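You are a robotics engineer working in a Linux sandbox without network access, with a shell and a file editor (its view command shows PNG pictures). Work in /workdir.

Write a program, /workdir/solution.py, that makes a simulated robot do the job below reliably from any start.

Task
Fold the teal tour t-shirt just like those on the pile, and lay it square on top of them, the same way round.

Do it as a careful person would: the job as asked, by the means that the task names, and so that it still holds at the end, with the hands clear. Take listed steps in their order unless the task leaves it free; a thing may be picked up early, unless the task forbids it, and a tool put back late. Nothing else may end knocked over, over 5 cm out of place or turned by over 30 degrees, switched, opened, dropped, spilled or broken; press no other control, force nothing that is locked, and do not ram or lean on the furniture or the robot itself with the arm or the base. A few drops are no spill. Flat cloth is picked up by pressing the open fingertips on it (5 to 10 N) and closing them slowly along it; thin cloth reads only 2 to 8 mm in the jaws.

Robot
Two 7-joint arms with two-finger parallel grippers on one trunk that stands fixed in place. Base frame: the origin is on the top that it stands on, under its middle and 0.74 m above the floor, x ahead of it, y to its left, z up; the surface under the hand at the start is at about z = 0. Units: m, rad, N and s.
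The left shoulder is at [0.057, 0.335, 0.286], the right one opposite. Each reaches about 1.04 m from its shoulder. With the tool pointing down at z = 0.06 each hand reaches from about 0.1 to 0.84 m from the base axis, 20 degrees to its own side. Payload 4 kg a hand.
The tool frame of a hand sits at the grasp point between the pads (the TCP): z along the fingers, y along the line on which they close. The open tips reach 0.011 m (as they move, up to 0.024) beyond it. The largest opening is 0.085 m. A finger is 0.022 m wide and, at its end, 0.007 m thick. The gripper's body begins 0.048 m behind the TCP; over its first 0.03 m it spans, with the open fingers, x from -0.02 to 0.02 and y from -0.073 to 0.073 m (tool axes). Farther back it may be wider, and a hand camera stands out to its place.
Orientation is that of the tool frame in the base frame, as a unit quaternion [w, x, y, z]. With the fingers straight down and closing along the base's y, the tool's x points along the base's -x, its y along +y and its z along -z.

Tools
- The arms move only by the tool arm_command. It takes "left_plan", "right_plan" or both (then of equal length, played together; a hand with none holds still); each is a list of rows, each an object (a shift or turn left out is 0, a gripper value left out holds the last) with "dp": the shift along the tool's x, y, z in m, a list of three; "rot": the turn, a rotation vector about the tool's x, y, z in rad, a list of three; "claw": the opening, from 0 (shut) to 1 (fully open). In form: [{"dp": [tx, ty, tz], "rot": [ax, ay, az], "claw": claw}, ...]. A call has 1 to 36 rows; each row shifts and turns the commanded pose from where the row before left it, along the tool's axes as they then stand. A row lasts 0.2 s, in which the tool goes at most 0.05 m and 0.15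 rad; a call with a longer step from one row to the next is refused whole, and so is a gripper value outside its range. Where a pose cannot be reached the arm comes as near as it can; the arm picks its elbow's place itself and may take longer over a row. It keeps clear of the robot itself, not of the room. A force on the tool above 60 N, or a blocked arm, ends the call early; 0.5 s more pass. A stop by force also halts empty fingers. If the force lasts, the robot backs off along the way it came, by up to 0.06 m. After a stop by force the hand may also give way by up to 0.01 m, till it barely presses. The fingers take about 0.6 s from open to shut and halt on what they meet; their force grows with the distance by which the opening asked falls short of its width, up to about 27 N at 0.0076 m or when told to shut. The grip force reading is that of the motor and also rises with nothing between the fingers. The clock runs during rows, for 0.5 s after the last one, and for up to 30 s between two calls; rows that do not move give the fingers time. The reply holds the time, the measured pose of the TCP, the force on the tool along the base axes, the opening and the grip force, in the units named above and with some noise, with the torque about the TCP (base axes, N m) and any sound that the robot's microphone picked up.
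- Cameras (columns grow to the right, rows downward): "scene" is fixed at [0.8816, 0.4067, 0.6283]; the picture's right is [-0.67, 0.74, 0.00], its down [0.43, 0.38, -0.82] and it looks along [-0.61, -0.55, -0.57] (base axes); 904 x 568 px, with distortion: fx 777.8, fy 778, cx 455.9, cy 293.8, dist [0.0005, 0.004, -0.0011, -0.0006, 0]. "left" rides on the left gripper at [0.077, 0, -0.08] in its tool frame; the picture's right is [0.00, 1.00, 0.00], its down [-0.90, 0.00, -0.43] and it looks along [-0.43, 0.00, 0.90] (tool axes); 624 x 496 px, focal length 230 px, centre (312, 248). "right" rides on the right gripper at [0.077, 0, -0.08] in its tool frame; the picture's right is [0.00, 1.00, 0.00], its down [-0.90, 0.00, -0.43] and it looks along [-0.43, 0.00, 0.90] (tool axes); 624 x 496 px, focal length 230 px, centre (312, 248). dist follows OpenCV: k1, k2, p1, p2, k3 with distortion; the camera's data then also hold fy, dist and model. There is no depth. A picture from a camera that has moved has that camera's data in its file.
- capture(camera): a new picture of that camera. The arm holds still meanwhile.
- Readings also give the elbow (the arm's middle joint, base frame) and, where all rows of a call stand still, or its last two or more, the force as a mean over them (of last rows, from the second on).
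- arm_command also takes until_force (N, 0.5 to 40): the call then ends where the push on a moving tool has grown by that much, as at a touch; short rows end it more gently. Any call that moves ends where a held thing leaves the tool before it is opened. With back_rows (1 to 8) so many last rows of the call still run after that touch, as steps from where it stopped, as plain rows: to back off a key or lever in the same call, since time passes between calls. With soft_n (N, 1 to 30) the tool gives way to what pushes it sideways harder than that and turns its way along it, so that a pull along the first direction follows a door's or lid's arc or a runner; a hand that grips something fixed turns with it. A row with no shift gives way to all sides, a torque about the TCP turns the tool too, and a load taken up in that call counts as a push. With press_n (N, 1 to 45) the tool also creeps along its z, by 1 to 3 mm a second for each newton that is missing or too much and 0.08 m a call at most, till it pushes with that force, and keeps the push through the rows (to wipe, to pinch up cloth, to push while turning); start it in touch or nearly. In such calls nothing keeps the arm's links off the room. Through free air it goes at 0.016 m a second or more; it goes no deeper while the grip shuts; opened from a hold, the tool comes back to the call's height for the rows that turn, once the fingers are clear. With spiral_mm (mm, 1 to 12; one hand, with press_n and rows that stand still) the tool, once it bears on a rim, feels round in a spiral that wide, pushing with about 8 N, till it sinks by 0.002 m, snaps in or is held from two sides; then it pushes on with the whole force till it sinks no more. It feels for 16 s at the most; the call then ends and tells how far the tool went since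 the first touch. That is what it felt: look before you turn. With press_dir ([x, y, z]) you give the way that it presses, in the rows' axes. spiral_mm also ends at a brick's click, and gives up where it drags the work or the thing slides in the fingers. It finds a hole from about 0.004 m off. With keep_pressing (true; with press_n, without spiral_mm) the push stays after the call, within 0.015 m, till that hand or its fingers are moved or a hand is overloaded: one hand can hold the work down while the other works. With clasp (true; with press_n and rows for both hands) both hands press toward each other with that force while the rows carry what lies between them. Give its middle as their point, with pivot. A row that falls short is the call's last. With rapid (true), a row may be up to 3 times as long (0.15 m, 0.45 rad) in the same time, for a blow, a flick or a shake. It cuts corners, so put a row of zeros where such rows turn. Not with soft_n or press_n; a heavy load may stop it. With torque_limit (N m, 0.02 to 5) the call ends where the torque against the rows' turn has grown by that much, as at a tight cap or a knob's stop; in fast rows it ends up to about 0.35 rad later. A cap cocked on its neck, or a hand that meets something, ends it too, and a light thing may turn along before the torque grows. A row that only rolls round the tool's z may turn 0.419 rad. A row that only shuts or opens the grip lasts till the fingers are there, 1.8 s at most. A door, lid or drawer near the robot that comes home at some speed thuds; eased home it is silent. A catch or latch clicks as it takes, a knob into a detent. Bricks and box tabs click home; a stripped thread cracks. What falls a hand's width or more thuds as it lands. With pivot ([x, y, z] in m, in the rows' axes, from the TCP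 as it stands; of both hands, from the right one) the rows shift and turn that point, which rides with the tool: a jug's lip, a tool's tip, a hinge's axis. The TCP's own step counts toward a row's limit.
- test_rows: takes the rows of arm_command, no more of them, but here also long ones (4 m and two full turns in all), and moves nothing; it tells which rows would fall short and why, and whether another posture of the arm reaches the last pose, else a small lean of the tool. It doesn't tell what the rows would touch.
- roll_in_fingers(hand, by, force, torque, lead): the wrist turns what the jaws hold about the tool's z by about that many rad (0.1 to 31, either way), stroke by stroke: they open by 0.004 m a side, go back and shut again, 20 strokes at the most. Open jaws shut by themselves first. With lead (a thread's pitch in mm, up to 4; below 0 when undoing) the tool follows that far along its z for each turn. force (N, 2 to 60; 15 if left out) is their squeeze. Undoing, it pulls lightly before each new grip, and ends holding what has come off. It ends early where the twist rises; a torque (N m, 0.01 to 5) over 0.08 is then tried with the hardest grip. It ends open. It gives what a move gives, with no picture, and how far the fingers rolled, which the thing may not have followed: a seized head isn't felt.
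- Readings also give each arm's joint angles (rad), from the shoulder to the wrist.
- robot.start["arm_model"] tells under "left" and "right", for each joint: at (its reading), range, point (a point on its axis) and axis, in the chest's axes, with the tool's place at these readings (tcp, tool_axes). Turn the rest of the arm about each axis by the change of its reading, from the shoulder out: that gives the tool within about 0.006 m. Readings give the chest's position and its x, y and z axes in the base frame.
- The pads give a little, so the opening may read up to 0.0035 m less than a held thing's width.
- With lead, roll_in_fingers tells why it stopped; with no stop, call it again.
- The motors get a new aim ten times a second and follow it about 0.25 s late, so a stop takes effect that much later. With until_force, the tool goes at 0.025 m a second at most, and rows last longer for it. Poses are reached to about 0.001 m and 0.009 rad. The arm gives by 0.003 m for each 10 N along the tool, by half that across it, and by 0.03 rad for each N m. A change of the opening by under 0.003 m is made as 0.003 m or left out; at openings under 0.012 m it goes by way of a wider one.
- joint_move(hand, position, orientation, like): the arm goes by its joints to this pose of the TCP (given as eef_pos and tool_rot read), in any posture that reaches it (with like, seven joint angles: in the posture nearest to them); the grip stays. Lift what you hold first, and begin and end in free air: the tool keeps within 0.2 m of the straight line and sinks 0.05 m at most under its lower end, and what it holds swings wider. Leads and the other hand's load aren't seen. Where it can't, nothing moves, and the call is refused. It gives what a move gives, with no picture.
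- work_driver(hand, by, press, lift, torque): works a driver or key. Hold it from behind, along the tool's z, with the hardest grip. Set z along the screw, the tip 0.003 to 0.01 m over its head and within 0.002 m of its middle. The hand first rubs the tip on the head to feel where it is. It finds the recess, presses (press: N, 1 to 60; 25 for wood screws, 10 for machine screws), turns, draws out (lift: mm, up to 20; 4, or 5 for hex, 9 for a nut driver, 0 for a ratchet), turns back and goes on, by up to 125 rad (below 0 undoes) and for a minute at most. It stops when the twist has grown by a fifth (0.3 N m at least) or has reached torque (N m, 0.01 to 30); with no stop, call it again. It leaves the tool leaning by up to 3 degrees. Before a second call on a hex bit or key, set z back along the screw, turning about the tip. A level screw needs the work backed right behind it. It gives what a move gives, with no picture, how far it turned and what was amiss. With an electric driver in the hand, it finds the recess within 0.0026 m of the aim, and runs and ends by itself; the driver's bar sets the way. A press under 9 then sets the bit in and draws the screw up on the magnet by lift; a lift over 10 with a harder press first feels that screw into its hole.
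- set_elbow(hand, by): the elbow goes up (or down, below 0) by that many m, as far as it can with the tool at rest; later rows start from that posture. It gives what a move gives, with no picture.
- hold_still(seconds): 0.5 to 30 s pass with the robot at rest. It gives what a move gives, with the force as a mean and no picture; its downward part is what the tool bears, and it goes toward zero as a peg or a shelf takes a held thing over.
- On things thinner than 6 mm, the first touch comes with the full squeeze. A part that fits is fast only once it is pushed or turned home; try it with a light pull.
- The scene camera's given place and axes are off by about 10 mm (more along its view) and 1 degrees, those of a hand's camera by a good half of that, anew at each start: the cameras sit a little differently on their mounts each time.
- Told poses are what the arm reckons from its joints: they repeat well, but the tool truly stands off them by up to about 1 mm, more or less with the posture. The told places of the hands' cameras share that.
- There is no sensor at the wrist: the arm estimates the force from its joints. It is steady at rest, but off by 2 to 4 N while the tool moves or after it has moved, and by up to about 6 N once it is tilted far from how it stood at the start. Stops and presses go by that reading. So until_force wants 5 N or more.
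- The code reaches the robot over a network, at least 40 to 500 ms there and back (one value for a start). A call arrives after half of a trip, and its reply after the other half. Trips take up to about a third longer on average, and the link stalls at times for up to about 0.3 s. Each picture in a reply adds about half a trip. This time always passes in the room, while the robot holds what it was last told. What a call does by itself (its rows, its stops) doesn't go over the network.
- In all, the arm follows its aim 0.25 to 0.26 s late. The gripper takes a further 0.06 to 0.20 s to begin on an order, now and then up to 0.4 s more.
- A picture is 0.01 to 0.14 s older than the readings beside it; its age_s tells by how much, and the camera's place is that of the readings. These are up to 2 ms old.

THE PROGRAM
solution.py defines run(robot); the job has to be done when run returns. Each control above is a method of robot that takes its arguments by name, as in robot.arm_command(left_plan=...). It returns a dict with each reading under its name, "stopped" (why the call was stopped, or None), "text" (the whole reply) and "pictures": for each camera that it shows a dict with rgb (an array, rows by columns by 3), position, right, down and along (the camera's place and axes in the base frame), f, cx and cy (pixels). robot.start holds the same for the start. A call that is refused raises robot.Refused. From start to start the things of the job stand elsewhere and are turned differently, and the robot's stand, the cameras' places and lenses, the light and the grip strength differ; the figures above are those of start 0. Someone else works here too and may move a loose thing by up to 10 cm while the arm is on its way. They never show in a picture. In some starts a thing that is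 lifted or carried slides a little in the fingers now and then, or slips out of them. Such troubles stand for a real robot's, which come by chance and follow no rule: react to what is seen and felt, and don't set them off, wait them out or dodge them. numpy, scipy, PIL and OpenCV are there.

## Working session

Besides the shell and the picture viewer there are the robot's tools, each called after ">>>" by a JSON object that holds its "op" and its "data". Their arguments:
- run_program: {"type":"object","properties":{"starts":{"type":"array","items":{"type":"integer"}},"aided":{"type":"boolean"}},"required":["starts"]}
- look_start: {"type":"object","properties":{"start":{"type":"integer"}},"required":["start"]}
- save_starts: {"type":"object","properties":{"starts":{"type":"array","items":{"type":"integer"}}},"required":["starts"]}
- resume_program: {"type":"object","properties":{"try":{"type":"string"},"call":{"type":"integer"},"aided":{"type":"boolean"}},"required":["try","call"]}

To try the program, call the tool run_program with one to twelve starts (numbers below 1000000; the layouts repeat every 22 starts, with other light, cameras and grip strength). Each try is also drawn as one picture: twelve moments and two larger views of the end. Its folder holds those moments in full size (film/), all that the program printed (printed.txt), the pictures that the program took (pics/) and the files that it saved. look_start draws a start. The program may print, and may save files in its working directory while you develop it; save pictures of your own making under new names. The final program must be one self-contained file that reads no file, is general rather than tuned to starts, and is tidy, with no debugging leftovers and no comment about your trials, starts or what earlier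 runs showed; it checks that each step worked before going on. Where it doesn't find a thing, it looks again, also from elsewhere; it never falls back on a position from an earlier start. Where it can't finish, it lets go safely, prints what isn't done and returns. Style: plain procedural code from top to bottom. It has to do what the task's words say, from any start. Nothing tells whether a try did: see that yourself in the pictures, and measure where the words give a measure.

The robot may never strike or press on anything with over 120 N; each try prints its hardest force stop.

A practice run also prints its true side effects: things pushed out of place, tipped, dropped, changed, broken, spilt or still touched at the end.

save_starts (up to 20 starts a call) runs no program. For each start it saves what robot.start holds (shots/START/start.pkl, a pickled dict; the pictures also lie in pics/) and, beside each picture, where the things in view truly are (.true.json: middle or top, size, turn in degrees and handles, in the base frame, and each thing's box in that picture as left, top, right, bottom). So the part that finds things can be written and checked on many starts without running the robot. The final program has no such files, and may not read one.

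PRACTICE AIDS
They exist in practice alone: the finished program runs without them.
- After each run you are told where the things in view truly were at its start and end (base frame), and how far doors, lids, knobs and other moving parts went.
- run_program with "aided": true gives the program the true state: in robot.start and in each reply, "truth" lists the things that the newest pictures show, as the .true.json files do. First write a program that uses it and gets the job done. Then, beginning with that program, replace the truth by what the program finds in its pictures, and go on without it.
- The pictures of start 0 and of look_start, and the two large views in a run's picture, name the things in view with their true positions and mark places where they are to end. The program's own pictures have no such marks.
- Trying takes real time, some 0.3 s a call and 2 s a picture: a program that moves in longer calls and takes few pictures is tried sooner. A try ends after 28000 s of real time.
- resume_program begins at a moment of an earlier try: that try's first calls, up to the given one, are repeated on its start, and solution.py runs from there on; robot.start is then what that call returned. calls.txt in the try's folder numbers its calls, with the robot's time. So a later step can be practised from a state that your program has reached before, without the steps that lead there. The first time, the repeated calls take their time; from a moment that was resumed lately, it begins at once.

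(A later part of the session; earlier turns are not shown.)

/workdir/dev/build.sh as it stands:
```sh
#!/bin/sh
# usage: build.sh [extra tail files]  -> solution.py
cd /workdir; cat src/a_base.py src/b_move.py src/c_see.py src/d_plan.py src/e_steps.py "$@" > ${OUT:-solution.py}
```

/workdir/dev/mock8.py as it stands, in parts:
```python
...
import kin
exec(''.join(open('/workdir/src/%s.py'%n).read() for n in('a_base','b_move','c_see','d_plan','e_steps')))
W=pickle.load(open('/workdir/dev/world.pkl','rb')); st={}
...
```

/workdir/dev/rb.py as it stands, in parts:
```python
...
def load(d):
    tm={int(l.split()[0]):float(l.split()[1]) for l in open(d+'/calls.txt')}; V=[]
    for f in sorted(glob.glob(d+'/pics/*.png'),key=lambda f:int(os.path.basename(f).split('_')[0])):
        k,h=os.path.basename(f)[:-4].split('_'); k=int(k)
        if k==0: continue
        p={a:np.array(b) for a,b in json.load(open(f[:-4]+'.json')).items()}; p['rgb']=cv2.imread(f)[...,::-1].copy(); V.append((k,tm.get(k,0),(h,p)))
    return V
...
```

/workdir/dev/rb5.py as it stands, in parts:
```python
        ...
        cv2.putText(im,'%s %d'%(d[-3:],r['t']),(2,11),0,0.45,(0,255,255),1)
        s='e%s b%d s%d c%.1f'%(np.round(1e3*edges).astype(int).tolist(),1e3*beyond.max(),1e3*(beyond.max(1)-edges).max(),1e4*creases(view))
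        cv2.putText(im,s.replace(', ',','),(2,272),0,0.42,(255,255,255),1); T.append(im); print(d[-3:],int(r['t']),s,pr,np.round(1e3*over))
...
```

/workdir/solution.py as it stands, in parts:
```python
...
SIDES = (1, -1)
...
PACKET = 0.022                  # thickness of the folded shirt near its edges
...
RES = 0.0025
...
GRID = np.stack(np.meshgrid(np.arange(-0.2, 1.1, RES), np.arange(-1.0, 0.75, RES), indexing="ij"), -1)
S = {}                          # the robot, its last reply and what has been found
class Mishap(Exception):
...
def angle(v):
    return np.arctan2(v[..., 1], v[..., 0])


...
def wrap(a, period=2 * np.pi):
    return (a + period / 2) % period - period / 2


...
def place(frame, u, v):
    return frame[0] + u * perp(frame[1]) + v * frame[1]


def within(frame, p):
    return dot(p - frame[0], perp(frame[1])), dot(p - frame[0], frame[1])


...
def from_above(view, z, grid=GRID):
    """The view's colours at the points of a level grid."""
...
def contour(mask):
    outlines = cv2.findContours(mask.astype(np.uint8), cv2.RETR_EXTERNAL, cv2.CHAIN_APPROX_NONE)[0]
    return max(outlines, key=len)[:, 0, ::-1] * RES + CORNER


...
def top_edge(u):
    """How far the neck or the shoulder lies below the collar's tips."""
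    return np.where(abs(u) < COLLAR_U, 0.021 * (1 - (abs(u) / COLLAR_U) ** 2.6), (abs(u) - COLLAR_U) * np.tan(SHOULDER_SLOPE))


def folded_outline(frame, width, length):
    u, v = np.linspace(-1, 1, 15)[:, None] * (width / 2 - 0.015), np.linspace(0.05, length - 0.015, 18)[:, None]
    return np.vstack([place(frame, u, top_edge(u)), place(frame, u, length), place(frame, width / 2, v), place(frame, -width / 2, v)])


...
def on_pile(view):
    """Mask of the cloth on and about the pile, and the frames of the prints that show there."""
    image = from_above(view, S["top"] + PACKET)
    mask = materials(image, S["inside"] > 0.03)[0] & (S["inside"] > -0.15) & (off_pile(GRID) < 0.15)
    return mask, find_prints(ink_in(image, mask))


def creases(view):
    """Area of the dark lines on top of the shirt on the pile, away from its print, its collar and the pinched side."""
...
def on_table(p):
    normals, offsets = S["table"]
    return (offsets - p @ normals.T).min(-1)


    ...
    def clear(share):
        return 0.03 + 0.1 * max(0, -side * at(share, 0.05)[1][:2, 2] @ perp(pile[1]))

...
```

```bash
cd /workdir; dev/build.sh; cmp solution.py old/r025/tidy.py && echo tidy in place; cat > dev/r25.py <<'E'
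import glob,pickle,sys
exec(''.join(open('/workdir/src/%s.py'%n).read() for n in('a_base','b_move','c_see','d_plan','e_steps')))
T=[]
for d in sorted(glob.glob('runs/025_*')):
    for f in sorted(glob.glob(d+'/look*_check.pkl')):
        k=pickle.load(open(f,'rb'))
        if len(k['data'])!=1: continue
        S.clear(); S.update(k['S']); S['inside']=on_table(GRID); pile=S['pile']; view=k['data'][0]; mask,prints=on_pile(view)
        u,v=within(pile,contour(ndi.binary_opening(mask,iterations=2)))
        rows,columns=np.linspace(0.06,S["length"]-0.02,15),np.linspace(-0.12,0.12,15)
        beyond=np.array([[np.max(side*u[abs(v-at)<0.009],initial=0)-S["width"]/2 for at in rows] for side in SIDES]+[[np.max(v[abs(u-at)<0.005],initial=0)-S["length"] for at in columns],[np.max((top_edge(u)-v)[abs(u-at)<0.005],initial=-1) for at in columns]])-RES
        level=beyond-np.outer(np.median(beyond[:,8:]-beyond[:,:7],1)/8,np.arange(15))
        vv,uu=np.meshgrid(np.arange(-0.07,0.43,0.0016),np.arange(-0.22,0.22,0.0016),indexing='ij')
        im=np.uint8(np.clip(from_above(view,S['top']+PACKET,place(pile,uu[...,None],vv[...,None])),0,255))[...,::-1].copy()
        for P in folded_outline(pile,S['width'],S['length']):
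            a,b=within(pile,P); cv2.circle(im,(int((a+0.22)/0.0016),int((b+0.07)/0.0016)),1,(0,0,255),-1)
        s='e%s b%d s%d c%.1f'%(np.round(1e3*np.median(beyond,1)).astype(int).tolist(),1e3*beyond.max(),1e3*(level.max(1)-np.median(level,1)).max(),1e4*creases(view))
        cv2.putText(im,d[-3:]+' '+f.split('look')[1][:2],(2,14),0,0.5,(0,255,255),1); cv2.putText(im,s.replace(', ',','),(2,305),0,0.45,(255,255,255),1); T.append(im)
        print(d[-3:],f[-13:-10],s,[(np.round(1e3*np.array(within(pile,p[0]))).astype(int).tolist(),round(float(wrap(angle(p[1])-angle(pile[1]))),2)) for p in prints])
T+=[T[0]*0]*(-len(T)%7); cv2.imwrite('pics/t7.png',np.vstack([np.hstack(T[i:i+7]) for i in range(0,len(T),7)]))
E
timeout 60 python dev/r25.py; grep -h -E "HALVED|MISHAP" runs/025_start418/log.txt runs/025_start412/log.txt | cut -c1-110; grep -n -B7 "force on the tool passed" runs/025_start420/log.txt | grep -v ' Q ' | cut -c1-230 | head -30; ls runs/025_start420/top*.png | wc -l
```

```text
tidy in place
412 k27 e[0, -5, 2, -1] b8 s5 c0.0 [([1, -1], -0.03)]
413 k14 e[-2, 12, -11, -3] b16 s6 c0.3 [([2, -25], -0.06)]
414 k11 e[0, -10, -2, 4] b10 s5 c0.4 [([-1, -14], 0.02)]
415 k16 e[5, 7, 7, 7] b18 s10 c0.0 [([14, -19], 0.02)]
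417 k12 e[2, -1, 9, 3] b18 s7 c0.0 [([3, -22], -0.08)]
418 k30 e[4, 8, 6, -2] b16 s5 c0.0 [([-1, -5], 0.05)]
419 k15 e[1, -6, -1, 2] b9 s10 c0.0 [([2, -15], 0.0)]
420 k30 e[10, 12, 7, 6] b18 s5 c8.4 [([19, -33], -0.08)]
421 k18 e[3, -6, 4, 2] b7 s1 c0.0 [([9, -8], -0.05)]
422 k16 e[1, -9, 4, -7] b7 s7 c6.5 [([14, -11], -0.13)]
422 k29 e[2, -2, -7, 4] b13 s6 c0.0 [([-1, -16], 0.05)]
423 k13 e[2, -4, 5, 7] b25 s16 c2.6 [([1, -12], -0.04)]
  HALVED L 0.379 top [0.058, 0.03, 0.003, 0.021, 0.006, 0.038, 0.074] 
  HALVED L 0.382 top [0.074, 0.038, 0.003, 0.019, 0.007, 0.043, 0.086] 
  MISHAP halve the fold across is not in its place
  HALVED L 0.336 top [0.023, 0.019, 0.001, 0.021, 0.0, 0.026, 0.061] 
  MISHAP halve the fold across is not in its place
  HALVED L 0.332 top [0.027, 0.024, 0.002, 0.02, -0.003, 0.018, 0.043] 
  MISHAP halve the fold across is not in its place
  HALVED L 0.362 top [0.051, 0.023, -0.0, 0.022, -0.001, 0.024, 0.054] 
  HALVED L 0.377 top [0.077, 0.037, 0.005, 0.02, 0.004, 0.037, 0.08] 
  HALVED L 0.378 top [0.076, 0.041, 0.004, 0.02, 0.007, 0.046, 0.088] 
  MISHAP halve the fold across is not in its place
  HALVED L 0.350 top [0.051, 0.04, 0.007, 0.019, 0.002, 0.035, 0.056] 
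440-220 travel<view_from r w5682 t 697.6  | l [0.295, 0.272, 0.34] F[0, 0, 0] g0.0020 | r [0.266, -0.155, 0.36] F[0, 0, 2] g0.0853
442-  SAVE 21 hang None
443-222 travel<pinch r w5706 t 702.1  | l [0.295, 0.271, 0.34] F[0, 0, 0] g0.0020 | r [0.327, -0.213, 0.143] F[1, 2, 0] g0.0853
445-223 pinch<take /2 w5712 t 703.4  | l [0.295, 0.272, 0.34] F[0, 0, 0] g0.0020 | r [0.326, -0.212, 0.069] F[-1, 0, -1] g0.0452
447:224 pinch<take /16 w5726 t 705.8 stopped in row 9 (right hand): the force on the tool passed its limit at 66 N (the readings are from after the | l [0.295, 0.272, 0.34] F[0, 1, 0] g0.0020 | r [0.326, -0.208, 0.027] F[-4, 3, 11
449:  MISHAP pinch stopped in row 9 (right hand): the force on the tool passed its limit at 66 N (the readings are from after the stop); the commanded pose is now the measured one
--
457-228 travel<view_from r w5829 t 722.2  | l [0.294, 0.269, 0.337] F[0, 1, -2] g0.0020 | r [0.265, -0.155, 0.36] F[0, 2, 0] g0.0853
459-  SAVE 22 hang None
460-230 travel<pinch r w5875 t 729.4  | l [0.294, 0.269, 0.337] F[0, 1, -2] g0.0020 | r [0.331, -0.208, 0.144] F[0, 2, 1] g0.0853
462-231 pinch<take /2 w5883 t 730.5  | l [0.294, 0.269, 0.337] F[0, 0, -2] g0.0020 | r [0.33, -0.208, 0.069] F[-1, 1, 0] g0.0452
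464:232 pinch<take /16 w5899 t 732.9 stopped in row 9 (right hand): the force on the tool passed its limit at 67 N (the readings are from after the | l [0.294, 0.269, 0.337] F[0, -1, -2] g0.0020 | r [0.331, -0.204, 0.029] F[-3, 0,
466:  MISHAP pinch stopped in row 9 (right hand): the force on the tool passed its limit at 67 N (the readings are from after the stop); the commanded pose is now the measured one
--
474-236 travel<view_from r w6029 t 751.5  | l [0.299, 0.269, 0.336] F[-2, 0, -1] g0.0020 | r [0.265, -0.154, 0.36] F[1, 1, 0] g0.0853
476-  SAVE 23 hang None
477-238 travel<pinch r w6069 t 756.3  | l [0.299, 0.269, 0.336] F[-2, 0, -1] g0.0020 | r [0.326, -0.209, 0.144] F[-1, 1, 2] g0.0853
479-239 pinch<take /2 w6079 t 757.5  | l [0.299, 0.269, 0.336] F[-2, 0, -1] g0.0020 | r [0.327, -0.208, 0.068] F[1, 0, 0] g0.0452
481:240 pinch<take /16 w6100 t 760.0 stopped in row 9 (right hand): the force on the tool passed its limit at 64 N (the readings are from after the | l [0.299, 0.269, 0.336] F[-2, 0, -1] g0.0020 | r [0.328, -0.203, 0.027] F[-4, 0,
483:  MISHAP pinch stopped in row 9 (right hand): the force on the tool passed its limit at 64 N (the readings are from after the stop); the commanded pose is now the measured one
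38
```

View /workdir/pics/t7.png

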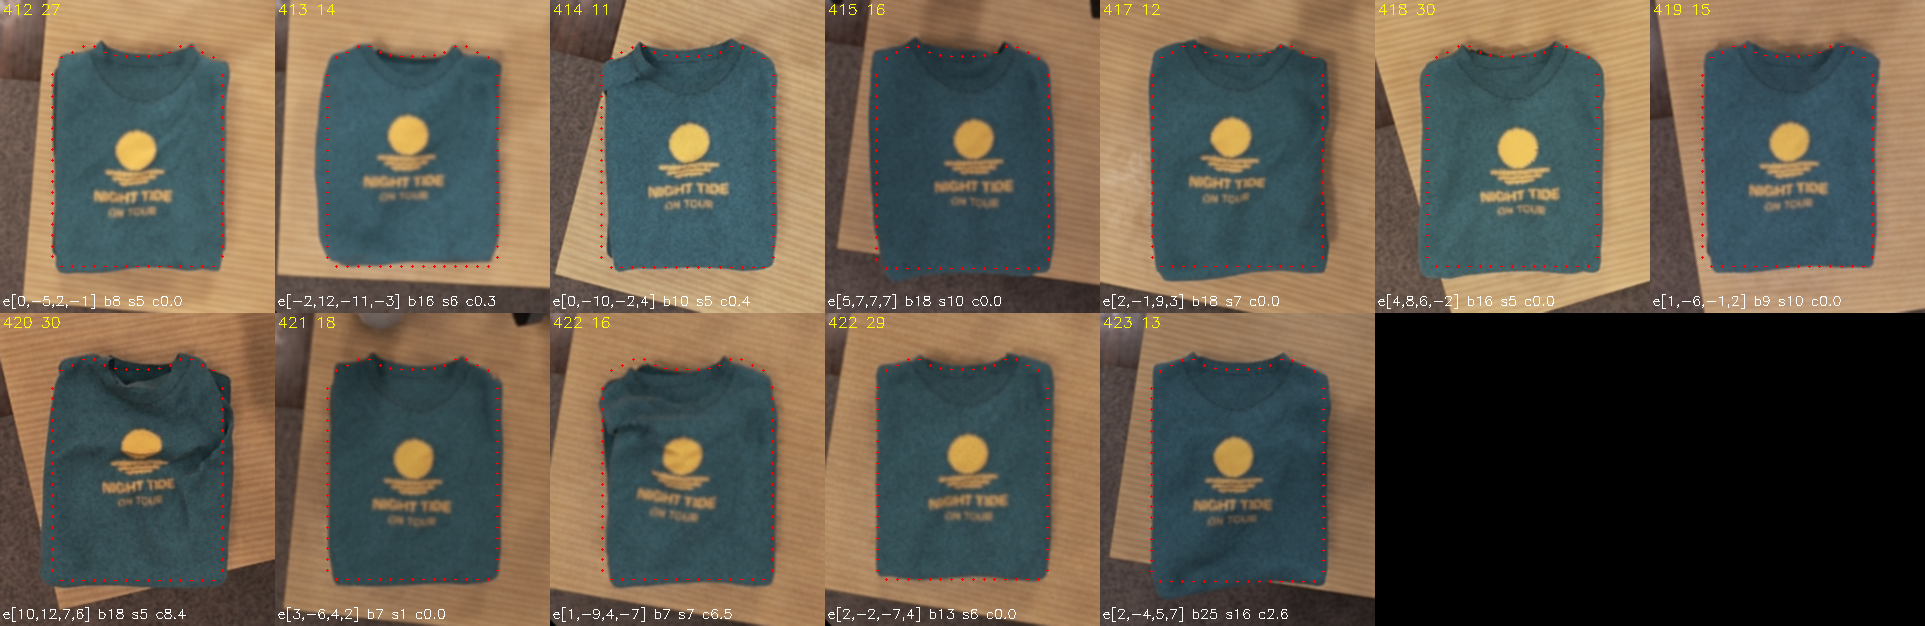

